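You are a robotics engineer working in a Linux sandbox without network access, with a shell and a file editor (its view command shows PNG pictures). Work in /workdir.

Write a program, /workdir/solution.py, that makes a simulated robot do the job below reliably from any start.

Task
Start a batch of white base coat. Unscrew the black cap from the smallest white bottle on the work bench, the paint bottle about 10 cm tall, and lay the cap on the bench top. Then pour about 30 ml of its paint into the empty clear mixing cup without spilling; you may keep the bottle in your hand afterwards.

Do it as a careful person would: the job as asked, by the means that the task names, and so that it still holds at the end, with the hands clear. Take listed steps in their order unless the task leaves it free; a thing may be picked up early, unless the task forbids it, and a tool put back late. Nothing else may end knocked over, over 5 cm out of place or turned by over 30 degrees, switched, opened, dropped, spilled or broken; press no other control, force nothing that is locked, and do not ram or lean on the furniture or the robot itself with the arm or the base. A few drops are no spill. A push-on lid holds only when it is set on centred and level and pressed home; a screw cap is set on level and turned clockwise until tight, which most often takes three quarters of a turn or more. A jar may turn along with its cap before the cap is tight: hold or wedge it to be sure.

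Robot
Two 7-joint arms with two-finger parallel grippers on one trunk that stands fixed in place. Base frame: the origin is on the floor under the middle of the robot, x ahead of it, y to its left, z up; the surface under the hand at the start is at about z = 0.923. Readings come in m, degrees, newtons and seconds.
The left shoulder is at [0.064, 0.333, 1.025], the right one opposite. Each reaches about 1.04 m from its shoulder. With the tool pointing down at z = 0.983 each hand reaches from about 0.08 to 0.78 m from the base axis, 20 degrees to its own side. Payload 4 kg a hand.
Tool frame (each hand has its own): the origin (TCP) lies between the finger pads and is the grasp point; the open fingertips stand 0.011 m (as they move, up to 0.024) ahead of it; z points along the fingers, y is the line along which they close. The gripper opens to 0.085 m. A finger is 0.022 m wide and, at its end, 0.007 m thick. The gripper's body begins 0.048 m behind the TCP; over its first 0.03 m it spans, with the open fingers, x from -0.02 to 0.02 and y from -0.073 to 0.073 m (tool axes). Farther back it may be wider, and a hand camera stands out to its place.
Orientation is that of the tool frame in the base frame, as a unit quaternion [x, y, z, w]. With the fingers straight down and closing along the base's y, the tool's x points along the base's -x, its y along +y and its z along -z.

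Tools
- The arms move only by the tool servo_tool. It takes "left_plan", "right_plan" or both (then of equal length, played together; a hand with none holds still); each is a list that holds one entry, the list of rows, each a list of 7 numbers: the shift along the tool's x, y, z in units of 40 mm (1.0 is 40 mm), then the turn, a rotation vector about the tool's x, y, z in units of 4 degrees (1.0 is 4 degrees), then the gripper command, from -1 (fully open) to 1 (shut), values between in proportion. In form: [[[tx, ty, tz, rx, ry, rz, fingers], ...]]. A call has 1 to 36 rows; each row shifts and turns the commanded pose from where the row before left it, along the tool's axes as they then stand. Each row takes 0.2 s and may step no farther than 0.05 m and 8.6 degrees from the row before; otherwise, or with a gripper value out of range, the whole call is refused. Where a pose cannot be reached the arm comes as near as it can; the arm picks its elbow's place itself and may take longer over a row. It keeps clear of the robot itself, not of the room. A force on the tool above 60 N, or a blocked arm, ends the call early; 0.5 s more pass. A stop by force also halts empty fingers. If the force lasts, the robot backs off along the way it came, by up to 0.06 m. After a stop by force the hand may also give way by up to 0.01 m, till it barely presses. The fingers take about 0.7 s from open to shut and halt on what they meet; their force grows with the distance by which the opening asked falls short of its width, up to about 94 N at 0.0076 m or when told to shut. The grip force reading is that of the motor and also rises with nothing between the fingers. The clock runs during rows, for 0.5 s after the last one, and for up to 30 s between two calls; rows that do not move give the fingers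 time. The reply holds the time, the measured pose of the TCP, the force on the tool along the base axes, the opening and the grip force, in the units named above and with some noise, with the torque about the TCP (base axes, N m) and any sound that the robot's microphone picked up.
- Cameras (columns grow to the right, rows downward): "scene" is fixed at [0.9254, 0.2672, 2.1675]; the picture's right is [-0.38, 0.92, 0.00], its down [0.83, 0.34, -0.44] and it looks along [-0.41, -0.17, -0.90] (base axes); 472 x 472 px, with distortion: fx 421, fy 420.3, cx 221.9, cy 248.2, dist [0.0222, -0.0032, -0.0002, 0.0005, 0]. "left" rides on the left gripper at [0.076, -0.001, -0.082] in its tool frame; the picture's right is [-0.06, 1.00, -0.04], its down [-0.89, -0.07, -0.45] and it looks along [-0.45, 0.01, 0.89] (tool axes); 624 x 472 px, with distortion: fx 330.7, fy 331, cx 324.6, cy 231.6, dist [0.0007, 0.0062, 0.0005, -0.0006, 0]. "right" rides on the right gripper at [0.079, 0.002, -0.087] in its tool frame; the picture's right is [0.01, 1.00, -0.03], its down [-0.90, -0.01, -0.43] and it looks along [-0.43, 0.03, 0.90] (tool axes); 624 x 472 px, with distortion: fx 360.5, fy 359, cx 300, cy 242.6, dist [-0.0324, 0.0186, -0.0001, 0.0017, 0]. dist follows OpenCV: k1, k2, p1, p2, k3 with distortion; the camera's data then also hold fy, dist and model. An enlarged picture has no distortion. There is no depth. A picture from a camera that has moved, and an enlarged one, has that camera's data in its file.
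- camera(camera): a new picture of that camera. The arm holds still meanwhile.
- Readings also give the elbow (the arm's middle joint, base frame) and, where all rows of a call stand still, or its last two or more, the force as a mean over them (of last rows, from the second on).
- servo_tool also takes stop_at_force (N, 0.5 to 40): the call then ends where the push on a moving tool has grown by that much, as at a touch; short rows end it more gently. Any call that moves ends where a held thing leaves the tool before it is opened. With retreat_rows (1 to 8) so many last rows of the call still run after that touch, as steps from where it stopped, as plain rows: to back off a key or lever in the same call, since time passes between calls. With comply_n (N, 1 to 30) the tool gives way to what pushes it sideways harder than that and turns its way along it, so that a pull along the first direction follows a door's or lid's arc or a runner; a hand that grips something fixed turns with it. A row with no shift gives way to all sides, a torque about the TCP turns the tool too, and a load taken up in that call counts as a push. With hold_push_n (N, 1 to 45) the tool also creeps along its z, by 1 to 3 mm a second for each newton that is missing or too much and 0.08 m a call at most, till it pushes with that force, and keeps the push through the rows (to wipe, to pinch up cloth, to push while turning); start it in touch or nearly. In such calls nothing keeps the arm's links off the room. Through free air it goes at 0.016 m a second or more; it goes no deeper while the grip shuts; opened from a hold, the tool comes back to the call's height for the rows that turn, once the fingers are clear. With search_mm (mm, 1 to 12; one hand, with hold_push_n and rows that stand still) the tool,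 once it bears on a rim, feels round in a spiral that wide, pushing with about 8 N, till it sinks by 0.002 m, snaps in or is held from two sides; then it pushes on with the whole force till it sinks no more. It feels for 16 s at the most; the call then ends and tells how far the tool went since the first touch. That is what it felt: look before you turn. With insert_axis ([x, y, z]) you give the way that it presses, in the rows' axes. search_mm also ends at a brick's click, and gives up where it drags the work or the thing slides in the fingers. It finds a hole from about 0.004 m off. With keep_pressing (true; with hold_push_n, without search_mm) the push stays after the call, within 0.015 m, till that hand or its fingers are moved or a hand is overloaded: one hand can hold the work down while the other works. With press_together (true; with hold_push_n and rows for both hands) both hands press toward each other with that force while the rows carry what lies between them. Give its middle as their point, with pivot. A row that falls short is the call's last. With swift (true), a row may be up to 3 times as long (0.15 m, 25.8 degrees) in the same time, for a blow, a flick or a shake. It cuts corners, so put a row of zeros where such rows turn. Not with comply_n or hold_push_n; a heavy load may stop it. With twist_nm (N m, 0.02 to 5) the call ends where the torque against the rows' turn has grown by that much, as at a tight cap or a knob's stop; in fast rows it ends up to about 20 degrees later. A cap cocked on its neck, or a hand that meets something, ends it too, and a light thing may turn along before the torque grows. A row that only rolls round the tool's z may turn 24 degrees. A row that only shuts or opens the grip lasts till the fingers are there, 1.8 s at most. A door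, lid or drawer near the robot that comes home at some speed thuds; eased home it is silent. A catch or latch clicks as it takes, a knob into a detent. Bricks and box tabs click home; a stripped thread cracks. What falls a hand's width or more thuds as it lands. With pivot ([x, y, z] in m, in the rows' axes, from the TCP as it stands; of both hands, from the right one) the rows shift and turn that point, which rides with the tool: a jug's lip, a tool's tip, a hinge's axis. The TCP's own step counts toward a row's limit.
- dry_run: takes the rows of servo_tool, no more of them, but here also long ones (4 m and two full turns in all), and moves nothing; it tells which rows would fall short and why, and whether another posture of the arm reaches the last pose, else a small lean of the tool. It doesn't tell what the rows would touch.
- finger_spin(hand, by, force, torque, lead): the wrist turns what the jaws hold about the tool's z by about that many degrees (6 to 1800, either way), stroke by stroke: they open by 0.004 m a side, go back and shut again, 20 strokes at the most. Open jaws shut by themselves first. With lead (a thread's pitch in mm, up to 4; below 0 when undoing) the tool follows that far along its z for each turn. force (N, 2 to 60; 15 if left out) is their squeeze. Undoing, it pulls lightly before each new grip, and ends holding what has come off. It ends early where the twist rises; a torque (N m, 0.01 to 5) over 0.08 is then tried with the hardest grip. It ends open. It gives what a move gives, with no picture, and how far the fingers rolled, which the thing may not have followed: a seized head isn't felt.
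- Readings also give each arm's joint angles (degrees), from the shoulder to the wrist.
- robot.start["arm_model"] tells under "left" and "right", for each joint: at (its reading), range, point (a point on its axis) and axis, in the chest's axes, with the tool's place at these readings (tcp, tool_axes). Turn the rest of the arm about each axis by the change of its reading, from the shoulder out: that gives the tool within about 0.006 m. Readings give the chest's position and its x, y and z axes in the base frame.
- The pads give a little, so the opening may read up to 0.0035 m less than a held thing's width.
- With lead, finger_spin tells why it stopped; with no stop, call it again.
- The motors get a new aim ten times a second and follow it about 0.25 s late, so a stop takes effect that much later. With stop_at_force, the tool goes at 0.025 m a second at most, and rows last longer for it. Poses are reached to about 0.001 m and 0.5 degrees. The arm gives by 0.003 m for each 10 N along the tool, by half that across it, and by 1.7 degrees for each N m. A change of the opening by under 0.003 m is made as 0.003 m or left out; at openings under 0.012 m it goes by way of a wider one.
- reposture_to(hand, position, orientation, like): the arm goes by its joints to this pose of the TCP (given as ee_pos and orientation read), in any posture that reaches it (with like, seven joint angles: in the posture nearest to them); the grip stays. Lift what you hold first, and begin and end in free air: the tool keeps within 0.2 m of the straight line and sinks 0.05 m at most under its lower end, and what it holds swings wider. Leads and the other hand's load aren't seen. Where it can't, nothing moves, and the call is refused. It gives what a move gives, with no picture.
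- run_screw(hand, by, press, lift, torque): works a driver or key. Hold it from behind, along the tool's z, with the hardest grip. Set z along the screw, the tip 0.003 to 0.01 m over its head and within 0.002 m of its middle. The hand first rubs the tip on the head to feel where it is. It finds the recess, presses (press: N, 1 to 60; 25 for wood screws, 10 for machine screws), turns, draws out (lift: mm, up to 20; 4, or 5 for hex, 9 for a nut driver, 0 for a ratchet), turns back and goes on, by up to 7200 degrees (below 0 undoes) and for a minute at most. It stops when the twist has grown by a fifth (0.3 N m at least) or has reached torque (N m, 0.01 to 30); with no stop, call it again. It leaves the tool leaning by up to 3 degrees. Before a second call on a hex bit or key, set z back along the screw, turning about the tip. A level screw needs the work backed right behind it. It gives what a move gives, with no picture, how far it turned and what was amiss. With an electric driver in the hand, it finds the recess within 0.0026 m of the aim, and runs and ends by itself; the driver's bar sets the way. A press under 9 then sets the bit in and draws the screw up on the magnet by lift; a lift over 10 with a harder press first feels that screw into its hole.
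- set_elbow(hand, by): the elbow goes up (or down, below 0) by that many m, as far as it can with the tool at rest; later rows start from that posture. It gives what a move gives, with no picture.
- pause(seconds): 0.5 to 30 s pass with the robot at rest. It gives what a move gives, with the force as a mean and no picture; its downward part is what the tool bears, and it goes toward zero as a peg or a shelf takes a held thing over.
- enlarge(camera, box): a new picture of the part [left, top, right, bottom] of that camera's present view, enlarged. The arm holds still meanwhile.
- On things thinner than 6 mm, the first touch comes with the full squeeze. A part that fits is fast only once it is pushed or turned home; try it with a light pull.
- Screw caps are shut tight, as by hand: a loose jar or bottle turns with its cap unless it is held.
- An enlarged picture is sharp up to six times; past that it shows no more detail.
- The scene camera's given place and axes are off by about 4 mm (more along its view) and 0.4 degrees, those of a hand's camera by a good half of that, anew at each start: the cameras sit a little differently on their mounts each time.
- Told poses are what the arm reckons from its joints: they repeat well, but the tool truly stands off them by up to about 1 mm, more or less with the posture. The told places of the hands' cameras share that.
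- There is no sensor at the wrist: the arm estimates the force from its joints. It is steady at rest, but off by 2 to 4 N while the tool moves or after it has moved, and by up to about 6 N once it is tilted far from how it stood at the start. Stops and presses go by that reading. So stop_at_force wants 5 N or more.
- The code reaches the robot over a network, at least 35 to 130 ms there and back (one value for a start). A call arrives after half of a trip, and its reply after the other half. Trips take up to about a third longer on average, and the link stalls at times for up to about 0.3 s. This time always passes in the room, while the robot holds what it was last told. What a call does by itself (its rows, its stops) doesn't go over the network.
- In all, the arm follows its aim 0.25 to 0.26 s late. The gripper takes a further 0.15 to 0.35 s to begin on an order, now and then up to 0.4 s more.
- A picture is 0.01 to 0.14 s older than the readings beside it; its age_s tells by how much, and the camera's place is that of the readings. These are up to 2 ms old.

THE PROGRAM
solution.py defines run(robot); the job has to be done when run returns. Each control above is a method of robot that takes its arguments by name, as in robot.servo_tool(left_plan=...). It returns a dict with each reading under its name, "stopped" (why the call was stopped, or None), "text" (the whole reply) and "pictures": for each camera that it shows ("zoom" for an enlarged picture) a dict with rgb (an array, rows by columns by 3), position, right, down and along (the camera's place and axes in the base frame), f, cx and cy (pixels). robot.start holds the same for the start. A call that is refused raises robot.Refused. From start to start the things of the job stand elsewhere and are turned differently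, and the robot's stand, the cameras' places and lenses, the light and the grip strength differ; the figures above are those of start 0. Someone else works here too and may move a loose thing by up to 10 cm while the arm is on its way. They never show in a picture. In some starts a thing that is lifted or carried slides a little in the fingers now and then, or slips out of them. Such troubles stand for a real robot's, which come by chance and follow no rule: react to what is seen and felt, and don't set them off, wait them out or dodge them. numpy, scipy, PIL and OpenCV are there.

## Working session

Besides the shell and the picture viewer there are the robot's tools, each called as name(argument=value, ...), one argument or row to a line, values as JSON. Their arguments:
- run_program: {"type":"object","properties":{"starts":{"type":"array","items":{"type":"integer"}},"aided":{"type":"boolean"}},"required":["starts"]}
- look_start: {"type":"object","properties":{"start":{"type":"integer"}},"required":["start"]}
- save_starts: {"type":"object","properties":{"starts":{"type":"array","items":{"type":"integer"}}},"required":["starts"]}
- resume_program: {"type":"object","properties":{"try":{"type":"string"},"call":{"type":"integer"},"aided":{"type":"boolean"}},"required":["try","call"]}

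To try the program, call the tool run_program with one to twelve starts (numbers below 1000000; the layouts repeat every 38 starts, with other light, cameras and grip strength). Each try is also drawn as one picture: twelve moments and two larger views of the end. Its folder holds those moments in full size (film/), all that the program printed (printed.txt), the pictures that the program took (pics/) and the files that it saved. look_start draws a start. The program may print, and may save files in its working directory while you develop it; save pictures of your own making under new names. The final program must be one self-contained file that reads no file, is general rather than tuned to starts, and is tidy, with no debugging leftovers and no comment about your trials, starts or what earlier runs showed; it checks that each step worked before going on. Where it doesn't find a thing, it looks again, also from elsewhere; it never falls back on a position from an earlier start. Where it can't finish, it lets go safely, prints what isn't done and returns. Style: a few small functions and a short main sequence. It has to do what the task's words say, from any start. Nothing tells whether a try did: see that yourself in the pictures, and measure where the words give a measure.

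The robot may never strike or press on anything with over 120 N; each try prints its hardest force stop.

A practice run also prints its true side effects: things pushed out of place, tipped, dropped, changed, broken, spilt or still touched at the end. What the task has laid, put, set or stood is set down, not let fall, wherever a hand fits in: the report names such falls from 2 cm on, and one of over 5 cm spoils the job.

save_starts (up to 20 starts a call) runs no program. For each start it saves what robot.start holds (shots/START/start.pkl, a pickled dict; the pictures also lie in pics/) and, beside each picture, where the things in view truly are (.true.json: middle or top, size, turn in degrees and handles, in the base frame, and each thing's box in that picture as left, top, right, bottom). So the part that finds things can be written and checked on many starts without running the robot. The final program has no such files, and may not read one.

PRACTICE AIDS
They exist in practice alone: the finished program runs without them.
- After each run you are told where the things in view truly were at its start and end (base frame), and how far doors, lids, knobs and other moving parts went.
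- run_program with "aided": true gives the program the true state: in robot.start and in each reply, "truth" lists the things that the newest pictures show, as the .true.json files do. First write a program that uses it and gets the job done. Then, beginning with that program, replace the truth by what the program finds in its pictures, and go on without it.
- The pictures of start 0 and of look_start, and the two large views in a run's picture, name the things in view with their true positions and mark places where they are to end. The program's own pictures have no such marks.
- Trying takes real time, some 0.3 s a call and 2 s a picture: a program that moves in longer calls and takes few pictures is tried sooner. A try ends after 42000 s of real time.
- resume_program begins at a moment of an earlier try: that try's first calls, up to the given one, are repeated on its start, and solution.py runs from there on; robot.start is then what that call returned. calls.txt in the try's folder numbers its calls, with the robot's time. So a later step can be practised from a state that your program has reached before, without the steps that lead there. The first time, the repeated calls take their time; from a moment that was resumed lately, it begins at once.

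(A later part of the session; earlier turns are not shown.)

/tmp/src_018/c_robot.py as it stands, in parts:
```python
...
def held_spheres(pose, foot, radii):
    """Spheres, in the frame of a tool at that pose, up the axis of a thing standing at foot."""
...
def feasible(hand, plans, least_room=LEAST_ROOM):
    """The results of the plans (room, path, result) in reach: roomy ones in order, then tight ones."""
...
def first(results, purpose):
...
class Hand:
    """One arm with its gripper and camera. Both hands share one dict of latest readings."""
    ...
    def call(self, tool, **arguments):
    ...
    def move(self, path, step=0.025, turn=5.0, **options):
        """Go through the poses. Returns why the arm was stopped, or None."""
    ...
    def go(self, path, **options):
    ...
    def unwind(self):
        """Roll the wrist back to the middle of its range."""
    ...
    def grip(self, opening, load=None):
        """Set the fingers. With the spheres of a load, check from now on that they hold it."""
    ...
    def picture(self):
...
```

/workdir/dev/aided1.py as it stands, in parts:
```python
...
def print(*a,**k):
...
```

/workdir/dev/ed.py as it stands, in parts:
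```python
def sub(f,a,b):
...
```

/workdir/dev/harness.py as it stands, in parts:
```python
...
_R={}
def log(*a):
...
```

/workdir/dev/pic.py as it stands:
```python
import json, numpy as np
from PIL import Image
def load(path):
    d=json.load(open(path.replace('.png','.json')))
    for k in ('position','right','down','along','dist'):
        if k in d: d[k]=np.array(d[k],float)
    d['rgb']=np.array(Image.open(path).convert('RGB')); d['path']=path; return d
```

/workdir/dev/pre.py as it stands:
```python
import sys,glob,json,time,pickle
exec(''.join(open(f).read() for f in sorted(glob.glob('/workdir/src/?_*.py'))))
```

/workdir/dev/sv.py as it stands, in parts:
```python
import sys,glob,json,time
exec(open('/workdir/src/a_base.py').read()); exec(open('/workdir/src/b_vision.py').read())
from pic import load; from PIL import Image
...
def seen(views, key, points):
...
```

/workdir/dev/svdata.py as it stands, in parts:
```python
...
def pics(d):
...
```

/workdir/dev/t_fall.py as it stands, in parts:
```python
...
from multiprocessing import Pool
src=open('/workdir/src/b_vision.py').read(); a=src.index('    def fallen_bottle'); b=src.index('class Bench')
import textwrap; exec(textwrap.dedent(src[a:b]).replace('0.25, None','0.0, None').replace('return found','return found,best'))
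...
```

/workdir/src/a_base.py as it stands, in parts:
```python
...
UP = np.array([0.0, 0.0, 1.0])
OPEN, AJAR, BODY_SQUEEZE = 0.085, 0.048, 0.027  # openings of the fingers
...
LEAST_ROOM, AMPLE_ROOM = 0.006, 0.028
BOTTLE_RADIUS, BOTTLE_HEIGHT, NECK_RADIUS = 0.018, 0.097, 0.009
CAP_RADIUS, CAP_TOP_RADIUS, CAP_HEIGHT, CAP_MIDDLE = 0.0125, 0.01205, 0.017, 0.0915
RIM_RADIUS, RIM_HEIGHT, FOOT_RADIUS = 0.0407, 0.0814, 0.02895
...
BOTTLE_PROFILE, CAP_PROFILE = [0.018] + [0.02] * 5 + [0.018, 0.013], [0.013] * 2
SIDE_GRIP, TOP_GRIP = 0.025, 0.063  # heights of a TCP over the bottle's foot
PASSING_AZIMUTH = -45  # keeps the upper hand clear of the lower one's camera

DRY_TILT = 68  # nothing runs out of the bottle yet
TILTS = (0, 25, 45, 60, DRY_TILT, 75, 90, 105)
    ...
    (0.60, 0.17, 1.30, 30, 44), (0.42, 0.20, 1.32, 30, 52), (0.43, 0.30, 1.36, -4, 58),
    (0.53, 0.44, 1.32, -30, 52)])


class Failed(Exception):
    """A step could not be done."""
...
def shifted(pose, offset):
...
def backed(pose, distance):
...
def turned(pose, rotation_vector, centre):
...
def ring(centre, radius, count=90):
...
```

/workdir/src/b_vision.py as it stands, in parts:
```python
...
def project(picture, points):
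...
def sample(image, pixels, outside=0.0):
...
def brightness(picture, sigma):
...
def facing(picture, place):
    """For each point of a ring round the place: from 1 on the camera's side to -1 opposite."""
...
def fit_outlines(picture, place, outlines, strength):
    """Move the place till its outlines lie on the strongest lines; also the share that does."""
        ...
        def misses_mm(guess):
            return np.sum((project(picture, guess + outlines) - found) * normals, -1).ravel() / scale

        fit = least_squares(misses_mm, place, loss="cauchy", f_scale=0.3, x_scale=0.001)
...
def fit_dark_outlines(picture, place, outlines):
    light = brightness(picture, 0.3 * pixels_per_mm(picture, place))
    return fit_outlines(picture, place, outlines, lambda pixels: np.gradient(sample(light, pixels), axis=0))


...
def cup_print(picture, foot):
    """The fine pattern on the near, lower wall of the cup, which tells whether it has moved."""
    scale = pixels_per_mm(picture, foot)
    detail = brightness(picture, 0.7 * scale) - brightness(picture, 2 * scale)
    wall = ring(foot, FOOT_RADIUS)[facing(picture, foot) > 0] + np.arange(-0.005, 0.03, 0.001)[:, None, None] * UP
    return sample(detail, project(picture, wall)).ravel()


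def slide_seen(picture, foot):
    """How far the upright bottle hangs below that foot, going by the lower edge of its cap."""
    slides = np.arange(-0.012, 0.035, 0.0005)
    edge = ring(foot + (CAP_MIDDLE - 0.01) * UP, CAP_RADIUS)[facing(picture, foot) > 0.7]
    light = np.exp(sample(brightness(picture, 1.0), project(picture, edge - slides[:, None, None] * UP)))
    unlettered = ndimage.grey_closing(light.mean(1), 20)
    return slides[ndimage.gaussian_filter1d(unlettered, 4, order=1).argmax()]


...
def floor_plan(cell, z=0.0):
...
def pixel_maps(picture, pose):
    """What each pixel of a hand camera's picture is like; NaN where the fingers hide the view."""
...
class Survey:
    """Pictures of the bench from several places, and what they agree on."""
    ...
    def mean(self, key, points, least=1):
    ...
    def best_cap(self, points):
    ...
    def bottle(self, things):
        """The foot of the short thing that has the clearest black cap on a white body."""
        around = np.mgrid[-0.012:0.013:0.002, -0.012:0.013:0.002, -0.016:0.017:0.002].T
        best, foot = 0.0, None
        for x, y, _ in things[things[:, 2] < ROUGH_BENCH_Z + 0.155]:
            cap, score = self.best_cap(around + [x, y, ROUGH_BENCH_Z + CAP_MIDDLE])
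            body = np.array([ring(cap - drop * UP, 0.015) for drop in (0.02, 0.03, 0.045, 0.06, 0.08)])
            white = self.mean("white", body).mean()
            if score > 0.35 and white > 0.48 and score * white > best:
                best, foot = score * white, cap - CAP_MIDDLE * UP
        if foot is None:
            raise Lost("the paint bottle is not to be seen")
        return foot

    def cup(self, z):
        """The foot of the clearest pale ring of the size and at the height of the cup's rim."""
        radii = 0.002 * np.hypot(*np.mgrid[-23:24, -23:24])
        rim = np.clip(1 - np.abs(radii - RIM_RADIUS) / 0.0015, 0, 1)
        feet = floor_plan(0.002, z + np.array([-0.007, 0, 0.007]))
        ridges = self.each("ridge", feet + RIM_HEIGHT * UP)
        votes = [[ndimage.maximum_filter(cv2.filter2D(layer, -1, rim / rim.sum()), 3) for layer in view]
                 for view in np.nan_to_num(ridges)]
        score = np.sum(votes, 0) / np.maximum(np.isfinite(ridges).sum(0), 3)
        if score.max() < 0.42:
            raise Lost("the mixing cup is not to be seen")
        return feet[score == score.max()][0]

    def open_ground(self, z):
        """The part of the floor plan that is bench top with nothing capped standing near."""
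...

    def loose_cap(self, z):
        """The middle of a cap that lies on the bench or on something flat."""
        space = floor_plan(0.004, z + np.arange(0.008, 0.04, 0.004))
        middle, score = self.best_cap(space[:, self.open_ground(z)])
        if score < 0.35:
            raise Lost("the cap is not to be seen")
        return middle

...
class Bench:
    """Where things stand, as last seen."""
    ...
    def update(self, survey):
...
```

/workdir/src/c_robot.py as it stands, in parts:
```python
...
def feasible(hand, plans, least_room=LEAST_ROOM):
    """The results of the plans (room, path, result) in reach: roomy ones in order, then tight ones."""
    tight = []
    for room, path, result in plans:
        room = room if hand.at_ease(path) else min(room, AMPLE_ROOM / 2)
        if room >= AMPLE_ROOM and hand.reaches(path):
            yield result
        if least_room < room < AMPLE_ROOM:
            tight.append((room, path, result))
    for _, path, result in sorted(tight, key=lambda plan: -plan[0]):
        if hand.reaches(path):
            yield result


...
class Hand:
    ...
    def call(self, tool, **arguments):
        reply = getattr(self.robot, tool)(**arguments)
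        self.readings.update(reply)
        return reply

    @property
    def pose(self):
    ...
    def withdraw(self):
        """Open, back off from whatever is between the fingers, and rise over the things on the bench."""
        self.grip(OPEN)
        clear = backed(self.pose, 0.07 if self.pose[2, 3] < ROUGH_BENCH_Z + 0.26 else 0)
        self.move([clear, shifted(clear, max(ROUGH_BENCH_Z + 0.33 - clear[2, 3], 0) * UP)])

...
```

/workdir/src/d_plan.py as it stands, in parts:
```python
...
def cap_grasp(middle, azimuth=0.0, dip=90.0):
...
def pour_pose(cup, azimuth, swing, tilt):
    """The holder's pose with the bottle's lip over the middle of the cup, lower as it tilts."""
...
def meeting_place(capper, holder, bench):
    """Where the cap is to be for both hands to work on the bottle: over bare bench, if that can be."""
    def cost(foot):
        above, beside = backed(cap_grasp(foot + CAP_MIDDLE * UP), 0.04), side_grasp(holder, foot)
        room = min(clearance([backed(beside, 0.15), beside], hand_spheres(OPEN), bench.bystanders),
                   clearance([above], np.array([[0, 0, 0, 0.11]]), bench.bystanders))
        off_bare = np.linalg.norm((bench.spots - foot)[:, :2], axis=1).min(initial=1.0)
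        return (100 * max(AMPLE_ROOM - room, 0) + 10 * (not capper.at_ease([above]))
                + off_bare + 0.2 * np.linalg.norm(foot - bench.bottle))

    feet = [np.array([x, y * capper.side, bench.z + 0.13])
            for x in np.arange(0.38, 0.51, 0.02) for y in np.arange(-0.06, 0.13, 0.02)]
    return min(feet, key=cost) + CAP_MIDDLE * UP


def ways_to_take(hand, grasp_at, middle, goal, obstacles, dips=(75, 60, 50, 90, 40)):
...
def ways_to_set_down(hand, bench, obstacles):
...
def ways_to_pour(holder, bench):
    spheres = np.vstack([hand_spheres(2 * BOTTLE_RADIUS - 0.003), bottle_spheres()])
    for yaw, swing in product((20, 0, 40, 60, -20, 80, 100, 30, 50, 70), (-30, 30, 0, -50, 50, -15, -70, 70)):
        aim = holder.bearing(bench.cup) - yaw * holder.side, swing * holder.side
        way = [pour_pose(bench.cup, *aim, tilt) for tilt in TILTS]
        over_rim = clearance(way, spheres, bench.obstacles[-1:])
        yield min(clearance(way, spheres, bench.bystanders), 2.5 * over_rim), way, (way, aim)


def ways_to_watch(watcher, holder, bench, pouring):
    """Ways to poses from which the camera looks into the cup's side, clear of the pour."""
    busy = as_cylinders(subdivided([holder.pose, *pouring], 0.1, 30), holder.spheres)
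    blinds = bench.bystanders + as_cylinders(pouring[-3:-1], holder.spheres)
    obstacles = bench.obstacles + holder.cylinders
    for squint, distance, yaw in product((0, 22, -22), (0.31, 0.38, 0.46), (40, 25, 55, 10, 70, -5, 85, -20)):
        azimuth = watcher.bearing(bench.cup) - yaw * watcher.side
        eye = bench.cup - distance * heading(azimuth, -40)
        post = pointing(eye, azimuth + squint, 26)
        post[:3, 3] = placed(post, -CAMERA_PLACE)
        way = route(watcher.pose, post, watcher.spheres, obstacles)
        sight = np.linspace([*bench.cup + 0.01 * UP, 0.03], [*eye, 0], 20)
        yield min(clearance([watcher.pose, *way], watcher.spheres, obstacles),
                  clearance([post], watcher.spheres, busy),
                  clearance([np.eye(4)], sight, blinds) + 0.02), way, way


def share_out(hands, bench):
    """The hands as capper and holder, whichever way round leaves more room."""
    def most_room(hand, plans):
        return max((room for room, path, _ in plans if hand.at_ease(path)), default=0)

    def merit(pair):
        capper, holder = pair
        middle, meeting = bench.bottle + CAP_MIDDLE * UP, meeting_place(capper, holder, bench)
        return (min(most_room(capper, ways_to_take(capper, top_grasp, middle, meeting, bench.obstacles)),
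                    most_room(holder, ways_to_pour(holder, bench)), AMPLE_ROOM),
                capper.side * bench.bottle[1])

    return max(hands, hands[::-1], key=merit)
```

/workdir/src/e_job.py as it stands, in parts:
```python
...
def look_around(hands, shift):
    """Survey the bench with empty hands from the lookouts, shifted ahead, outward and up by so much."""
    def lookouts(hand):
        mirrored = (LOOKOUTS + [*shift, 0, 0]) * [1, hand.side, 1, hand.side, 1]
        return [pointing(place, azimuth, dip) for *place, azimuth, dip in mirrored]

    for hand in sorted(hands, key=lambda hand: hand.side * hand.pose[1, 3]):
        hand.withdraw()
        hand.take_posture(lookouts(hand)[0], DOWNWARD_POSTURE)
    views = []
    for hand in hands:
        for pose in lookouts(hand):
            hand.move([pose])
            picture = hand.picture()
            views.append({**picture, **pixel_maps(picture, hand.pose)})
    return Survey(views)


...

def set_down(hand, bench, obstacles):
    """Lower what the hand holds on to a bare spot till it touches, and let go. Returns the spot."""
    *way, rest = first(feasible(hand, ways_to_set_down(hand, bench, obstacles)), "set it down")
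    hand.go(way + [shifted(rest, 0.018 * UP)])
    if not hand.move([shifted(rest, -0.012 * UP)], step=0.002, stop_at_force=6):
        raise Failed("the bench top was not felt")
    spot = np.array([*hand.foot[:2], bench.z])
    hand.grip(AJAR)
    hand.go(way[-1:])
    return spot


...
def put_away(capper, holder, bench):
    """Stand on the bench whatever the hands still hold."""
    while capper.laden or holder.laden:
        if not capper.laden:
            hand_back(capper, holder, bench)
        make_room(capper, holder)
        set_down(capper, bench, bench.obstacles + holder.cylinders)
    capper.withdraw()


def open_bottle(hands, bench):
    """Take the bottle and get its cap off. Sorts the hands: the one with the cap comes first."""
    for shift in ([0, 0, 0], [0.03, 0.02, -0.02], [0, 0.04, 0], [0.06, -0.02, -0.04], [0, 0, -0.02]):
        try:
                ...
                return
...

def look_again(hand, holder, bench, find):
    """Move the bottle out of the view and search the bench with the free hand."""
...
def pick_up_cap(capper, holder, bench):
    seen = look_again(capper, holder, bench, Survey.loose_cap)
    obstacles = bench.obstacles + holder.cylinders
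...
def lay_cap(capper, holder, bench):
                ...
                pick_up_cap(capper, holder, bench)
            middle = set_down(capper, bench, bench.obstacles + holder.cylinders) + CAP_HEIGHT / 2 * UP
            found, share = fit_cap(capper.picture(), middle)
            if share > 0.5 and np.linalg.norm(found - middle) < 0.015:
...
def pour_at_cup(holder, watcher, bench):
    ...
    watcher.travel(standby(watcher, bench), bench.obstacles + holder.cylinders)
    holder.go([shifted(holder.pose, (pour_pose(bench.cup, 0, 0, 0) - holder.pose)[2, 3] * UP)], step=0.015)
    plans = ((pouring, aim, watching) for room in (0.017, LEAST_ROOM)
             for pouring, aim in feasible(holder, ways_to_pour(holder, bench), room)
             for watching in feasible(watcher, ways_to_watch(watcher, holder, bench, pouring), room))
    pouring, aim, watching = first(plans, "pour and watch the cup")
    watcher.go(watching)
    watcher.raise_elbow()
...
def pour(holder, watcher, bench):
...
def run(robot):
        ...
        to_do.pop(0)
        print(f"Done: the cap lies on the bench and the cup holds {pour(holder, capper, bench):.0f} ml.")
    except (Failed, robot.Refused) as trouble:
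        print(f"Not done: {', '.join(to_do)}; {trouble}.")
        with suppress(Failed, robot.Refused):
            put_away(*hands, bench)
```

```bash
cd /workdir && python3 - <<'E'
exec(open('dev/ed.py').read())
A,B,C,D,E_=['src/'+f for f in ('a_base.py','b_vision.py','c_robot.py','d_plan.py','e_job.py')]
sub(B,'''            return np.sum((project(picture, guess + outlines) - found) * normals, -1).ravel() / scale
''','''            misses = project(picture, guess + outlines) - found
            return np.sum(misses * normals, -1).ravel() / scale
''')
sub(B,'''    return fit_outlines(picture, place, outlines, lambda pixels: np.gradient(sample(light, pixels), axis=0))''','''    return fit_outlines(picture, place, outlines,
                        lambda pixels: np.gradient(sample(light, pixels), axis=0))''')
sub(B,'''    wall = ring(foot, FOOT_RADIUS)[facing(picture, foot) > 0] + np.arange(-0.005, 0.03, 0.001)[:, None, None] * UP
''','''    near_side = ring(foot, FOOT_RADIUS)[facing(picture, foot) > 0]
    wall = near_side + np.arange(-0.005, 0.03, 0.001)[:, None, None] * UP
''')
sub(B,'''    light = np.exp(sample(brightness(picture, 1.0), project(picture, edge - slides[:, None, None] * UP)))
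''','''    pixels = project(picture, edge - slides[:, None, None] * UP)
    light = np.exp(sample(brightness(picture, 1.0), pixels))
''')
sub(B,'''            body = np.array([ring(cap - drop * UP, 0.015) for drop in (0.02, 0.03, 0.045, 0.06, 0.08)])
            white = self.mean("white", body).mean()''','''            white = self.mean("white", cap + body).mean()''')
sub(B,'''        best, foot = 0.0, None
''','''        body = np.array([ring(-drop * UP, 0.015) for drop in (0.02, 0.03, 0.045, 0.06, 0.08)])
        best, foot = 0.0, None
''')
sub(B,'''        votes = [[ndimage.maximum_filter(cv2.filter2D(layer, -1, rim / rim.sum()), 3) for layer in view]
                 for view in np.nan_to_num(ridges)]''','''        votes = [[ndimage.maximum_filter(cv2.filter2D(layer, -1, rim / rim.sum()), 3)
                  for layer in view] for view in np.nan_to_num(ridges)]''')
sub(C,'''"""The results of the plans (room, path, result) in reach: roomy ones in order, then tight ones."""''','''"""Results of the plans (room, path, result) in reach: roomy ones in order, then tight ones."""''')
sub(C,'''"""Open, back off from whatever is between the fingers, and rise over the things on the bench."""''','''"""Open, back off from what is between the fingers, and rise over everything."""''')
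sub(C,'''        reply = getattr(self.robot, tool)(**arguments)
''','''        try:
            reply = getattr(self.robot, tool)(**arguments)
        except self.robot.Refused as refusal:
            raise Failed(f"{tool} was refused ({refusal})") from refusal
''')
sub(D,'''"""Where the cap is to be for both hands to work on the bottle: over bare bench, if that can be."""''','''"""Where the cap is to be for both hands to work on the bottle, best over bare bench."""''')
sub(D,'''    for yaw, swing in product((20, 0, 40, 60, -20, 80, 100, 30, 50, 70), (-30, 30, 0, -50, 50, -15, -70, 70)):''','''    for yaw, swing in product((20, 0, 40, 60, -20, 80, 100, 30, 50, 70),
                              (-30, 30, 0, -50, 50, -15, -70, 70)):''')
sub(D,'''product((0, 22, -22), (0.31, 0.38, 0.46), (40, 25, 55, 10, 70, -5, 85, -20)):''','''product((0, 22, -22), (0.31, 0.38, 0.46),
                                         (40, 25, 55, 10, 70, -5, 85, -20)):''')
sub(D,'''        return (min(most_room(capper, ways_to_take(capper, top_grasp, middle, meeting, bench.obstacles)),
                    most_room(holder, ways_to_pour(holder, bench)), AMPLE_ROOM),
                capper.side * bench.bottle[1])
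''','''        taking = ways_to_take(capper, top_grasp, middle, meeting, bench.obstacles)
        room = min(most_room(capper, taking), most_room(holder, ways_to_pour(holder, bench)))
        return min(room, AMPLE_ROOM), capper.side * bench.bottle[1]
''')
sub(E_,'''"""Survey the bench with empty hands from the lookouts, shifted ahead, outward and up by so much."""''','''"""Survey the bench with empty hands from the lookouts, shifted ahead, outward and up."""''')
sub(E_,'''    for shift in ([0, 0, 0], [0.03, 0.02, -0.02], [0, 0.04, 0], [0.06, -0.02, -0.04], [0, 0, -0.02]):''','''    for shift in LOOKOUT_SHIFTS:''')
sub(A,'''    (0.53, 0.44, 1.32, -30, 52)])
''','''    (0.53, 0.44, 1.32, -30, 52)])
LOOKOUT_SHIFTS = (0, 0, 0), (0.03, 0.02, -0.02), (0, 0.04, 0), (0.06, -0.02, -0.04), (0, 0, -0.02)
''')
sub(E_,'''            middle = set_down(capper, bench, bench.obstacles + holder.cylinders) + CAP_HEIGHT / 2 * UP
''','''            middle = set_down(capper, holder, bench) + CAP_HEIGHT / 2 * UP
''')
sub(E_,'''        set_down(capper, bench, bench.obstacles + holder.cylinders)
''','''        set_down(capper, holder, bench)
''')
sub(E_,'''def set_down(hand, bench, obstacles):''','''def set_down(hand, other, bench):''')
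sub(E_,'''    *way, rest = first(feasible(hand, ways_to_set_down(hand, bench, obstacles)), "set it down")
''','''    plans = ways_to_set_down(hand, bench, bench.obstacles + other.cylinders)
    *way, rest = first(feasible(hand, plans), "set it down")
''')
sub(E_,'''    holder.go([shifted(holder.pose, (pour_pose(bench.cup, 0, 0, 0) - holder.pose)[2, 3] * UP)], step=0.015)
''','''    rise = (pour_pose(bench.cup, 0, 0, 0) - holder.pose)[2, 3]
    holder.go([shifted(holder.pose, rise * UP)], step=0.015)
''')
sub(E_,'''    plans = ((pouring, aim, watching) for room in (0.017, LEAST_ROOM)
             for pouring, aim in feasible(holder, ways_to_pour(holder, bench), room)
             for watching in feasible(watcher, ways_to_watch(watcher, holder, bench, pouring), room))
    pouring, aim, watching = first(plans, "pour and watch the cup")
''','''    pouring, aim, watching = plan_pour(holder, watcher, bench)
''')
sub(D,'''def share_out(''','''def plan_pour(holder, watcher, bench):
    for room in (0.017, LEAST_ROOM):
        for pouring, aim in feasible(holder, ways_to_pour(holder, bench), room):
            for watching in feasible(watcher, ways_to_watch(watcher, holder, bench, pouring), room):
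                return pouring, aim, watching
    raise Failed("there is no clear way to pour and watch the cup")


def share_out(''')
sub(E_,'''        print(f"Done: the cap lies on the bench and the cup holds {pour(holder, capper, bench):.0f} ml.")
    except (Failed, robot.Refused) as trouble:''','''        ml = pour(holder, capper, bench)
        print(f"Done: the cap lies on the bench and the cup holds {ml:.0f} ml.")
    except Failed as trouble:''')
sub(E_,"suppress(Failed, robot.Refused)","suppress(Failed)")
E
./build.sh && awk 'length>100{print FILENAME":"FNR": "length": "$0}' solution.py; sed -n '/^def lift_bottle/,/^def look_again/p' solution.py
```

```text
def lift_bottle(capper, holder, bench):
    capper.take_posture(standby(capper, bench), DOWNWARD_POSTURE)
    holder.turn_sideways()
    middle, meeting = bench.bottle + CAP_MIDDLE * UP, meeting_place(capper, holder, bench)
    obstacles = bench.obstacles + holder.cylinders
    plans = ways_to_take(capper, top_grasp, middle, meeting, obstacles)
    middle, end = close_in(capper, middle, plans, "bottle")
    bench.z = middle[2] - CAP_MIDDLE
    capper.grip(BODY_SQUEEZE, held_spheres(capper.pose, middle - CAP_MIDDLE * UP, BOTTLE_PROFILE))
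    capper.go([shifted(capper.pose, LIFT * UP)], step=0.01)
    capper.travel(end, obstacles)


def hand_over(capper, holder, bench):
    holder.travel(backed(side_grasp(holder, capper.foot), 0.1), bench.obstacles + capper.cylinders)
    foot = capper.foot - max(slide_seen(holder.picture(), capper.foot), 0) * UP
    grasp = side_grasp(holder, foot)
    holder.go([backed(grasp, 0.05), grasp])
    holder.grip(BODY_SQUEEZE, held_spheres(grasp, foot, BOTTLE_PROFILE))
    capper.grip(AJAR)
    capper.go([backed(capper.pose, 0.08)], step=0.015)


def lift_fallen_bottle(holder, bench):
    tip_room = 0.007
    grasp = pointing(bench.bottle + SIDE_GRIP * heading(bench.fallen_towards) + tip_room * UP,
                     bench.fallen_towards, 90)
    way = [backed(grasp, 0.2), grasp]
    if clearance(way, holder.spheres, bench.obstacles) < LEAST_ROOM:
        raise Failed("there is no clear way to the fallen bottle")
    holder.take_posture(way[0], DOWNWARD_POSTURE)
    holder.go([backed(grasp, 0.03)])
    holder.move([grasp], step=0.004, stop_at_force=8)
    holder.grip(BODY_SQUEEZE, bottle_spheres(tip_room))
    holder.go(way[:1], step=0.015)


def twist_off(capper, cap, above):
    """Turn the cap between the open fingers and rise. Returns whether it is off the bottle."""
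    try:
        capper.grip(2 * NECK_RADIUS + 0.002, cap)
        reply = capper.call("finger_spin", hand=capper.name, by=-1080, force=40, lead=-3, torque=2)
        if "still held" in str(reply["stopped"]):
            capper.grip(0, cap)
        else:
            capper.grip(AJAR)
        capper.move([backed(capper.pose, 0.03)])
        capper.unwind()
        capper.go([above])
        return capper.laden
    except Lost:
        capper.withdraw()
        return True


def unscrew(capper, holder):
    """Ends with the cap off the bottle, and in the capper's fingers unless it slipped out."""
    def leant(pose):
        """Leaning the bottle towards the robot keeps the capper's wrist off its stop."""
        return turned(pose, [0, -15, 0], upright[:3, 3])

    upright = holder.pose
    above = leant(backed(cap_grasp(holder.foot + CAP_MIDDLE * UP), 0.04))
    capper.go([above])
    for _ in range(4):
        middle = holder.foot + (CAP_MIDDLE - slide_seen(holder.picture(), holder.foot)) * UP
        grasp = backed(cap_grasp(middle), -0.003)
        cap = held_spheres(grasp, middle - CAP_HEIGHT / 2 * UP, CAP_PROFILE)
        holder.go([leant(upright)])
        capper.go([leant(grasp)])
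        is_off = twist_off(capper, cap, above)
        holder.go([upright])
        if is_off:
            return
    raise Failed("the cap does not come off")


def set_down(hand, other, bench):
    """Lower what the hand holds on to a bare spot till it touches, and let go. Returns the spot."""
    plans = ways_to_set_down(hand, bench, bench.obstacles + other.cylinders)
    *way, rest = first(feasible(hand, plans), "set it down")
    hand.go(way + [shifted(rest, 0.018 * UP)])
    if not hand.move([shifted(rest, -0.012 * UP)], step=0.002, stop_at_force=6):
        raise Failed("the bench top was not felt")
    spot = np.array([*hand.foot[:2], bench.z])
    hand.grip(AJAR)
    hand.go(way[-1:])
    return spot


def hand_back(capper, holder, bench):
    """Take the bottle by its top again, since the hand at its side cannot get down to the bench."""
    capper.withdraw()
    capper.travel(standby(capper, bench), bench.obstacles + holder.cylinders)
    foot = meeting_place(capper, holder, bench) - CAP_MIDDLE * UP
    holder.travel(side_grasp(holder, foot), bench.obstacles + capper.cylinders)
    grasp = top_grasp(holder.foot + CAP_MIDDLE * UP, PASSING_AZIMUTH * capper.side, 90)
    capper.travel(backed(grasp, 0.08), bench.obstacles + holder.cylinders)
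    capper.grip(AJAR)
    capper.go([grasp], step=0.015)
    capper.grip(BODY_SQUEEZE, held_spheres(capper.pose, holder.foot, BOTTLE_PROFILE))
    holder.grip(OPEN)


def make_room(capper, holder):
    if np.linalg.norm((holder.pose - capper.pose)[:2, 3]) < 0.08:
        holder.go([backed(holder.pose, 0.15)], step=0.015)


def put_away(capper, holder, bench):
    """Stand on the bench whatever the hands still hold."""
    while capper.laden or holder.laden:
        if not capper.laden:
            hand_back(capper, holder, bench)
        make_room(capper, holder)
        set_down(capper, holder, bench)
    capper.withdraw()


def open_bottle(hands, bench):
    """Take the bottle and get its cap off. Sorts the hands: the one with the cap comes first."""
    for shift in LOOKOUT_SHIFTS:
        try:
            bench.update(look_around(hands, shift))
            if bench.fallen_towards is None:
                capper, holder = hands[:] = share_out(hands, bench)
                lift_bottle(capper, holder, bench)
                hand_over(capper, holder, bench)
                unscrew(capper, holder)
                return
            hands.sort(key=lambda hand: hand.side * bench.bottle[1])
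            lift_fallen_bottle(hands[1], bench)
        except Failed as trouble:
            print(f"Starting over: {trouble}.")
        put_away(*hands, bench)
    raise Failed("the paint bottle could not be opened")


def look_again(hand, holder, bench, find):
```

```bash
cd /workdir && python3 - <<'E'
exec(open('dev/ed.py').read())
A,B,C,D,E_=['src/'+f for f in ('a_base.py','b_vision.py','c_robot.py','d_plan.py','e_job.py')]
s=open(E_).read()
a=s.index('def twist_off'); b=s.index('def set_down')
s=s[:a]+'''def spin_off(capper):
    reply = capper.call("finger_spin", hand=capper.name, by=-1080, force=40, lead=-3, torque=2)
    return "still held" in str(reply["stopped"])


def try_cap(capper, grasp, cap):
    """One go at the cap. Returns whether the hand has it now, or has found the neck bare."""
    capper.go([backed(grasp, 0.04), grasp])
    capper.grip(2 * NECK_RADIUS + 0.002)
    is_bare = capper.gap < 2 * CAP_RADIUS - 0.003
    try:
        if not is_bare and spin_off(capper):
            capper.grip(0, cap)
        else:
            capper.grip(AJAR)
        capper.move([backed(capper.pose, 0.03)])
        capper.unwind()
        capper.go([backed(grasp, 0.04)])
    except Lost:
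        capper.grip(AJAR)
        capper.unwind()
    return is_bare or capper.laden


def unscrew(capper, holder):
    """Ends with the cap off the bottle, and in the capper's fingers unless it slipped out."""
    middle = holder.foot + (CAP_MIDDLE - slide_seen(holder.picture(), holder.foot)) * UP
    upright, grasp = holder.pose, backed(cap_grasp(middle), -0.003)
    cap = held_spheres(grasp, middle - CAP_HEIGHT / 2 * UP, CAP_PROFILE)
    leaning, grasp = (turned(pose, LEAN, upright[:3, 3]) for pose in (upright, grasp))
    capper.go([backed(grasp, 0.04)])
    holder.go([leaning])
    if not any(try_cap(capper, grasp, cap) for _ in range(5)):
        raise Failed("the cap does not come off")
    holder.go([upright])


'''+s[b:]
open(E_,'w').write(s)
sub(A,"PASSING_AZIMUTH = -45  # keeps the upper hand clear of the lower one's camera\n","PASSING_AZIMUTH = -45  # keeps the upper hand clear of the lower one's camera\nLEAN = (0, -15, 0)  # of the bottle while it is uncapped; keeps the upper wrist off its stop\n")
open('dev/dropcap.py','w').write('''
_mv=Hand.move; _n=[0]
def _m(self,path,*a,**k):
    if path and self.load is not None and len(self.load)==2 and not _n[0] and (_R['r']['time']*10//1%2 or k.get('turn')==8):
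        _n[0]=1; log('DROP',k); L=self.load; self.load=None; self.opening=0.034; _mv(self,[]); _mv(self,[backed(self.pose,0.03)]); self.grip(0,L)
    return _mv(self,path,*a,**k)
Hand.move=_m
_dose=dose
def dose(holder,pose_at,level):
    raise Failed('test')
''')
E
./build.sh dev/harness.py dev/dropcap.py
```

```text
(no output)
```

run_program(
  starts=[121,122,123,128],
  aided=true,
)

```text
start 121: the program ran to its end; ended at 282 s after 151 calls; force stops 0; side effects: white paint/cap was dropped, not set down; picture: runs/023_start121/film.png
truly, at the start (base frame, m): white paint bottle middle [0.728, -0.154, 0.961], turned -44.0 degrees; work bench top top [0.581, 0.148, 0.912], turned -91.0 degrees; mixing cup middle [0.717, 0.099, 0.953], turned 75.0 degrees; bottle cap middle [0.535, 0.177, 1.071], turned -109.0 degrees; gloss clear bottle middle [0.535, 0.177, 0.995], turned -109.0 degrees; paper slip middle [0.533, -0.111, 0.915], its own corners [[0.506, -0.099, 0.914], [0.539, -0.14, 0.914], [0.561, -0.122, 0.914], [0.528, -0.082, 0.914]], 100% lying open; cup lid middle [0.533, -0.111, 0.915], turned -91.0 degrees; bottle cap middle [0.554, 0.386, 1.108], turned -134.0 degrees; nitrile glove middle [0.564, -0.268, 0.923]; reducer bottle middle [0.554, 0.386, 1.014], turned -134.0 degrees; bottle cap middle [0.728, -0.154, 1.004], turned -44.0 degrees
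truly, at the end (base frame, m): white paint bottle middle [0.38, -0.04, 0.961], turned -35.0 degrees; work bench top top [0.581, 0.148, 0.912], turned -91.0 degrees; mixing cup middle [0.717, 0.099, 0.953], turned 75.0 degrees; bottle cap middle [0.535, 0.177, 1.071], turned -109.0 degrees; gloss clear bottle middle [0.535, 0.177, 0.995], turned -109.0 degrees; bottle cap middle [0.321, -0.02, 0.921], turned 66.0 degrees; paper slip middle [0.533, -0.111, 0.915], its own corners [[0.506, -0.099, 0.914], [0.539, -0.14, 0.914], [0.561, -0.122, 0.914], [0.528, -0.082, 0.914]], 100% lying open; cup lid middle [0.533, -0.111, 0.915], turned -91.0 degrees; bottle cap middle [0.554, 0.386, 1.108], turned -134.0 degrees; reducer bottle middle [0.554, 0.386, 1.014], turned -134.0 degrees; bottle cap middle [0.623, 0.42, 1.004], turned -128.0 degrees; candy paint bottle middle [0.623, 0.42, 0.961], turned -128.0 degrees; nitrile glove middle [0.564, -0.268, 0.923]
Not done: pour the paint; test.

start 122: the program ran to its end; ended at 240 s after 126 calls; force stops 0; side effects: white paint/cap was dropped, not set down; picture: runs/023_start122/film.png
truly, at the start (base frame, m): white paint bottle middle [0.744, -0.212, 0.978], turned -164.0 degrees; work bench top top [0.55, 0.103, 0.929], turned -91.0 degrees; mixing cup middle [0.382, -0.095, 0.97], turned 42.0 degrees; bottle cap middle [0.515, 0.112, 1.088], turned -75.0 degrees; gloss clear bottle middle [0.515, 0.112, 1.012], turned -75.0 degrees; bottle cap middle [0.514, 0.336, 1.125], turned -124.0 degrees; paper slip middle [0.504, -0.156, 0.932], its own corners [[0.476, -0.145, 0.931], [0.509, -0.185, 0.931], [0.531, -0.167, 0.931], [0.498, -0.127, 0.931]], 100% lying open; cup lid middle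 [0.504, -0.156, 0.933], turned -91.0 degrees; nitrile glove middle [0.535, -0.313, 0.94]; reducer bottle middle [0.514, 0.336, 1.031], turned -124.0 degrees; bottle cap middle [0.595, 0.369, 1.021], turned -126.0 degrees
truly, at the end (base frame, m): white paint bottle middle [0.286, -0.098, 0.978], turned -147.0 degrees; work bench top top [0.55, 0.103, 0.929], turned -91.0 degrees; mixing cup middle [0.382, -0.095, 0.97], turned 42.0 degrees; bottle cap middle [0.515, 0.112, 1.088], turned -75.0 degrees; gloss clear bottle middle [0.515, 0.112, 1.012], turned -75.0 degrees; bottle cap middle [0.29, -0.171, 0.938], turned 144.0 degrees; paper slip middle [0.504, -0.156, 0.932], its own corners [[0.476, -0.145, 0.931], [0.509, -0.185, 0.931], [0.531, -0.167, 0.931], [0.498, -0.127, 0.931]], 100% lying open; cup lid middle [0.504, -0.156, 0.933], turned -91.0 degrees; bottle cap middle [0.514, 0.336, 1.125], turned -124.0 degrees; reducer bottle middle [0.514, 0.336, 1.031], turned -124.0 degrees; nitrile glove middle [0.535, -0.313, 0.94]; bottle cap middle [0.595, 0.369, 1.021], turned -126.0 degrees; candy paint bottle middle [0.595, 0.369, 0.978], turned -126.0 degrees
Not done: lay the cap on the bench, pour the paint; there is no clear way to take the cap.

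start 123: the program ran to its end; ended at 211 s after 109 calls; force stops 0; side effects: white paint/cap tipped; white paint/cap was dropped, not set down; picture: runs/023_start123/film.png
truly, at the start (base frame, m): white paint bottle middle [0.416, -0.096, 0.974], turned -45.0 degrees; work bench top top [0.57, 0.159, 0.925], turned -87.0 degrees; mixing cup middle [0.298, 0.012, 0.966], turned -9.0 degrees; bottle cap middle [0.543, 0.174, 1.084], turned -47.0 degrees; bottle cap middle [0.416, -0.096, 1.017], turned -45.0 degrees; gloss clear bottle middle [0.543, 0.174, 1.008], turned -47.0 degrees; bottle cap middle [0.53, 0.401, 1.121], turned -57.0 degrees; paper slip middle [0.541, -0.102, 0.928], its own corners [[0.513, -0.093, 0.927], [0.548, -0.131, 0.927], [0.569, -0.111, 0.927], [0.533, -0.074, 0.927]], 100% lying open; cup lid middle [0.541, -0.102, 0.928], turned -87.0 degrees; nitrile glove middle [0.582, -0.257, 0.936]; reducer bottle middle [0.53, 0.401, 1.027], turned -57.0 degrees
truly, at the end (base frame, m): white paint bottle middle [0.4, 0.02, 0.974], turned -54.0 degrees; mixing cup middle [0.291, 0.021, 0.966], turned -18.0 degrees; bottle cap middle [0.543, 0.174, 1.084], turned -47.0 degrees; gloss clear bottle middle [0.543, 0.174, 1.008], turned -47.0 degrees; bottle cap middle [0.301, 0.029, 0.938], turned 126.0 degrees; bottle cap middle [0.53, 0.401, 1.121], turned -57.0 degrees; reducer bottle middle [0.53, 0.401, 1.027], turned -57.0 degrees; paper slip middle [0.541, -0.102, 0.928], its own corners [[0.513, -0.093, 0.927], [0.548, -0.131, 0.927], [0.569, -0.111, 0.927], [0.533, -0.074, 0.927]], 100% lying open; cup lid middle [0.541, -0.102, 0.928], turned -87.0 degrees; bottle cap middle [0.606, 0.429, 1.017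], turned -68.0 degrees; candy paint bottle middle [0.606, 0.429, 0.974], turned -68.0 degrees; nitrile glove middle [0.582, -0.257, 0.936]
Not done: lay the cap on the bench, pour the paint; there is no clear way to take the cap.

start 128: the program ran to its end; ended at 264 s after 149 calls; force stops 0; side effects: white paint/cap tipped; white paint/cap was dropped, not set down; picture: runs/023_start128/film.png
truly, at the start (base frame, m): white paint bottle middle [0.484, 0.157, 0.96], turned -4.0 degrees; work bench top top [0.595, -0.103, 0.912], turned 96.0 degrees; mixing cup middle [0.78, -0.119, 0.953], turned -142.0 degrees; bottle cap middle [0.484, 0.157, 1.004], turned -4.0 degrees; nitrile glove middle [0.368, 0.273, 0.923]; bottle cap middle [0.632, -0.131, 1.071], turned 144.0 degrees; gloss clear bottle middle [0.632, -0.131, 0.995], turned 144.0 degrees; cotton swab middle [0.452, -0.301, 0.914], turned 115.0 degrees; masking film roll middle [0.305, 0.422, 0.92], turned 164.0 degrees; bottle cap middle [0.656, -0.342, 1.108], turned 95.0 degrees; nitrile glove middle [0.559, 0.312, 0.923]; paper slip middle [0.609, 0.159, 0.915], its own corners [[0.638, 0.152, 0.914], [0.6, 0.187, 0.914], [0.581, 0.167, 0.914], [0.618, 0.131, 0.914]], 100% lying open; cup lid middle [0.609, 0.159, 0.915], turned 96.0 degrees; bottle cap middle [0.582, -0.397, 1.004], turned 136.0 degrees; reducer bottle middle [0.656, -0.342, 1.013], turned 95.0 degrees; candy paint bottle middle [0.582, -0.397, 0.96], turned 136.0 degrees
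truly, at the end (base frame, m): 
Looking again: the cap is no longer where it was seen.
Not done: lay the cap on the bench, pour the paint; there is no clear way to take the cap.
```

```bash
cd /workdir && grep -al "left the tool" runs/*/*.txt; for f in $(grep -al "left the tool" runs/00*/*.txt runs/010*/*.txt); do echo $f; grep -a -B3 -A1 "left the tool" $f | cut -c1-260; done; for s in 122 128; do grep -av "servo_tool\|truth\|repos" runs/023_start$s/log.txt | tail -7 | cut -c1-150; done
```

```text
runs/006_start2/printed.txt
runs/007_start14/log.txt
runs/007_start14/printed.txt
runs/013_start42/log.txt
runs/013_start48/log.txt
runs/018_start57/log.txt
runs/021_start116/log.txt
runs/006_start2/printed.txt
spun 103.8 right gap 0.0324 (array([19., -0.,  1.]), 0) [-27  41 -43 129  91 -62 -17]
spun 103.8 left gap 0.0244 (array([-0.,  0., 16.]), 0) [  51   21   10   58   -4  102 -153]
over 111.1 left gap 0.0 (array([135.,  83., 210.]), 0) [ 39  -2   6  84  15  80 -57]
STOP stopped in row 16 (left hand): the held thing left the tool; the commanded pose is now the measured one
runs/007_start14/log.txt
spun 69.2 right gap 0.0331 (array([ 4., -0.,  1.]), 1) [-26  42 -40 129  91 -64 -16]
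spun 69.2 left gap 0.0 (array([ 1.,  0., 32.]), 1) [ 36  22 -17  61   6  99 -57]
  elbow left 1.416 [0.1891, 0.2449, 1.416] None 70.2
FAILED the left hand did not arrive (stopped in row 2 (left hand): the held thing left the tool; the commanded pose is now the measured one)
runs/007_start14/printed.txt
FAILED the left hand did not arrive (stopped in row 2 (left hand): the held thing left the tool; the commanded pose is now the measured one)

134.7 DROP {'turn': 8}
157.0 unscrew None
184.2 loose_cap RAISED Lost('the cap is not to be seen')
205.1 loose_cap [0.6   0.356 0.937]
209.4 meeting_place [ 0.38   -0.12    1.1505]
228.4 choose ways_to_set_down right [{'yaw': 20}, 0.03, True]
236.3 set_down [ 0.2815 -0.1001  0.929 ]
202.6 loose_cap [0.348 0.068 0.919]
202.6 choose ways_to_take right [{'dip': 90, 'yaw': 0}, 0.117, True]
208.5 fit_cap (array([0.3503, 0.0562, 0.895 ]), 0.5777777777777777)
232.5 loose_cap [ 0.62  -0.136  0.931]
236.7 meeting_place [0.4    0.06   1.1325]
253.5 choose ways_to_set_down right [{'yaw': 20}, 0.063, True]
260.8 set_down [0.4009 0.0596 0.911 ]
```

```bash
cd /workdir && cat > dev/touch.py <<'E'
import sys,json,re,glob
for d in sorted(glob.glob('/workdir/runs/'+sys.argv[1]+'*')):
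  try:
    T=json.load(open(d+'/seen.json')); z=T['white paint bottle']['centre'][2]-0.0485
    L=open(d+'/log.txt').read().split('\n'); Z=lambda l:float(re.search(r'\[([^\]]*)\]',l).group(1).split()[2])
    i=[k for k,l in enumerate(L) if 'force on the tool' in l][0]
    print(d.split('/')[-1].replace('_start','/'),round(1000*(Z(L[i])-z),1),end=' | ')
  except Exception as e: pass
E
python3 dev/touch.py '0[12]'; grep -a "over\|spun\|cap" runs/006_start3/printed.txt | cut -c1-120 | head; grep -n "over" runs/006_start2/solution.py | head
```

```text
010/14 24.4 | 010/2 23.8 | 011/2 33.5 | 012/13 25.2 | 012/14 24.5 | 012/9 25.0 | 013/38 24.8 | 013/39 24.6 | 013/40 24.0 | 013/41 24.1 | 013/42 34.9 | 013/43 27.7 | 013/44 26.3 | 013/45 24.2 | 013/46 24.5 | 013/48 25.4 | 013/50 25.1 | 017/79 23.2 | 017/81 141.7 | 017/82 141.4 | 018/48 24.7 | 018/49 26.0 | 018/53 25.6 | 018/54 25.5 | 018/55 26.1 | 018/56 26.4 | 018/57 24.3 | 018/77 26.3 | 018/78 24.7 | 018/90 24.3 | 019/16 23.6 | 019/17 74.7 | 019/18 24.1 | 019/19 24.4 | 020/116 23.8 | 020/126 25.0 | 020/129 24.7 | 020/17 24.6 | 021/17 24.5 | 022/115 25.2 | 022/116 23.8 | 022/117 23.9 | 022/118 23.9 | 022/119 24.0 | 022/120 24.3 | 022/17 24.5 | 022/57 24.6 | 023/121 25.8 | 023/122 71.4 | 023/123 62.7 | 023/128 62.5 | spun 104.5 right gap 0.0325 (array([19., -0.,  0.]), 0) [-26  41 -42 129  90 -62 -16]
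spun 104.5 left gap 0.0245 (array([-0.,  1., 17.]), 1) [  56   21   18   59   -6  101 -160]
over 116.5 left gap 0.0245 (array([-1.,  0., 17.]), 1) [ 99 -12  72 125  13  59 -15]
26:CAP_GRIP, BODY_GRIP = 0.109, 0.030  # heights of the two hands' TCPs over the bottle's foot
76:    """The path with poses put in, so that none is over a step or a turn from the last."""
175:    """Rows of x, y, z, radius in the tool frame that cover fingers, cameras and wrist."""
208:    over = np.maximum(np.maximum(z - top, bottom - z), 0)
209:    return (np.hypot(aside, over) - spheres[:, 3:]).min()
263:    """Log of blue over red: low on the tan bench, in light or shade, and high on white things."""
345:        grasp=pointing(B+(CAP_TOP-0.007)*UP,bearing(C.name,B)+yaw,dip); grasp=backed(grasp,0.016); hover=backed(grasp,0.07)
349:        out=route(C.pose,hover,e,cyl); back=[hover]+route(hover,meet,l,cyl)
371:        low=pointing(spot+0.05*UP,bearing(C.name,spot)+yaw,90); over=backed(low,0.05); cyl=things+as_cylinders(H.pose,held); e=hand_spheres(0.04)
372:        way=route(C.pose,pointing(over[:3,3],bearing(C.name,spot)+yaw,60),e,cyl)+[low]
```

```bash
cd /workdir && python3 - <<'E'
exec(open('dev/ed.py').read())
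A,B,C,D,E_=['src/'+f for f in ('a_base.py','b_vision.py','c_robot.py','d_plan.py','e_job.py')]
sub(E_,'''        capper.move([backed(capper.pose, 0.03)])
        capper.unwind()
        capper.go([backed(grasp, 0.04)])
''','''        off_neck = backed(capper.pose, 0.012)
        capper.move([off_neck, shifted(off_neck, 0.012 * UP)], step=0.006)
        capper.unwind()
        capper.go([shifted(backed(grasp, 0.02), 0.012 * UP)])
''')
sub(B,'''    def loose_cap(self, z):
        """The middle of a cap that lies on the bench or on something flat."""
        space = floor_plan(0.004, z + np.arange(0.008, 0.04, 0.004))
        middle, score = self.best_cap(space[:, self.open_ground(z)])
''','''    def loose_cap(self, z, bystanders):
        """The middle of a cap that lies on the bench or on something flat."""
        space = floor_plan(0.004, z + np.arange(0.008, 0.04, 0.004))[:, self.open_ground(z)]
        for x, y, radius, _, _ in bystanders:
            space = space[np.hypot(space[..., 0] - x, space[..., 1] - y) > radius + 0.01]
        middle, score = self.best_cap(space)
''')
sub(E_,'''look_again(capper, holder, bench, Survey.loose_cap)''','''look_again(capper, holder, bench, partial(Survey.loose_cap, bystanders=bench.bystanders))''')
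E
./build.sh dev/harness.py; awk 'length>100{print FILENAME":"FNR": "length": "$0}' src/?_*.py; cat dev/svdata.py | head -30; python3 - <<'E'
from PIL import Image
import glob
P=sorted(glob.glob('/workdir/runs/023_start122/pics/*.png'))[21:35]
m=Image.new('RGB',(1248,472))
for k,p in enumerate([P[i] for i in (0,1,4,5,7,8,11,12)]): m.paste(Image.open(p).resize((312,236)),(312*(k%4),236*(k//4)))
m.save('/tmp/m.png')
E
```

```text
import sys,os; sys.path.insert(0,'/workdir/dev')
exec(open('/workdir/dev/pre.py').read())
from pic import load
np.set_printoptions(precision=3,suppress=True,linewidth=170,legacy='1.25')
def pics(d):
    fs=[f for f in sorted(glob.glob(d+'/pics/*.png')) if '/000_' not in f and 'zoom' not in f]; out=[]
    for f,(n,P,e,pos) in zip(fs,pickle.load(open(d+'/poses.pkl','rb'))):
        p=load(f); p['position']=pos; p['P']=P; out.append(p)
    return out
def survey(d,n=8):
    V=pics(d)[:n]; T={k:np.array(v['centre']) for k,v in json.load(open(d+'/seen.json')).items() if 'centre' in v}
    return Survey([{**p,**pixel_maps(p,p['P'])} for p in V]),T
```

View /tmp/m.png

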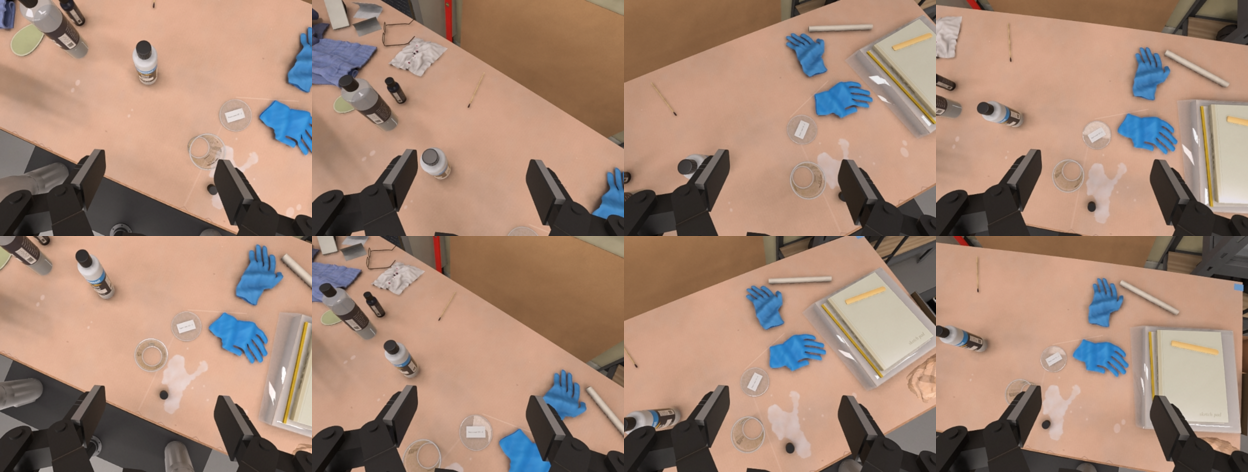

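```bash
cd /workdir && cat > /tmp/lc.py <<'E'
import sys; sys.path.insert(0,'/workdir/dev')
from svdata import *
for s,true in ((121,None),(122,(0.29,-0.171)),(123,(0.301,0.029)),(128,(0.348,0.068))):
    d='/workdir/runs/023_start%d'%s; V=pics(d); mk=lambda V:Survey([{**p,**pixel_maps(p,p['P'])} for p in V])
    b=Bench(); S=mk(V[:14]); b.update(S)
    for a in ([0,7,18,25] if s==122 else [0,18,26] if s==128 else [7,18]):
        S=mk(V[a:a+7]); space=floor_plan(0.004,b.z+np.arange(0.008,0.04,0.004))[:,S.open_ground(b.z)]
        for x,y,r,_,_ in b.bystanders+[(*b.bottle[:2],.03,0,0)]*(a<14): space=space[np.hypot(space[...,0]-x,space[...,1]-y)>r+0.01]
        out=[]
        for least in (4,3,2):
            sc=S.mean('blob',space,least); out.append((space[sc.argmax()][:2],round(float(sc.max()),2)))
        print(s,a,true if a>14 else 'none',*out)
E
python3 /tmp/lc.py
```

```text
121 7 none (array([ 0.78, -0.3 ]), 0.21) (array([0.54 , 0.224]), 0.26) (array([0.552, 0.3  ]), 0.28)
121 18 None (array([ 0.78, -0.3 ]), 0.25) (array([ 0.78, -0.3 ]), 0.25) (array([ 0.78, -0.3 ]), 0.25)
122 0 none (array([ 0.7  , -0.252]), 0.48) (array([ 0.7  , -0.252]), 0.48) (array([ 0.7  , -0.252]), 0.48)
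122 7 none (array([0.592, 0.324]), 0.3) (array([0.592, 0.324]), 0.4) (array([0.6  , 0.324]), 0.44)
122 18 (0.29, -0.171) (array([0.612, 0.408]), 0.33) (array([0.9  , 0.384]), 0.41) (array([ 0.288, -0.172]), 0.56)
122 25 (0.29, -0.171) (array([0.9  , 0.312]), 0.3) (array([0.9  , 0.312]), 0.4) (array([0.6  , 0.324]), 0.42)
123 7 none (array([0.56 , 0.216]), 0.29) (array([0.56 , 0.216]), 0.29) (array([0.612, 0.388]), 0.42)
123 18 (0.301, 0.029) (array([0.6  , 0.388]), 0.39) (array([0.6  , 0.388]), 0.39) (array([0.612, 0.476]), 0.45)
128 0 none (array([ 0.64 , -0.172]), 0.28) (array([ 0.64 , -0.172]), 0.28) (array([ 0.56 , -0.352]), 0.29)
128 18 (0.348, 0.068) (array([0.344, 0.076]), 0.33) (array([ 0.596, -0.448]), 0.39) (array([0.396, 0.228]), 0.47)
128 26 (0.348, 0.068) (array([0.352, 0.06 ]), 0.36) (array([0.352, 0.06 ]), 0.47) (array([0.352, 0.06 ]), 0.47)
```

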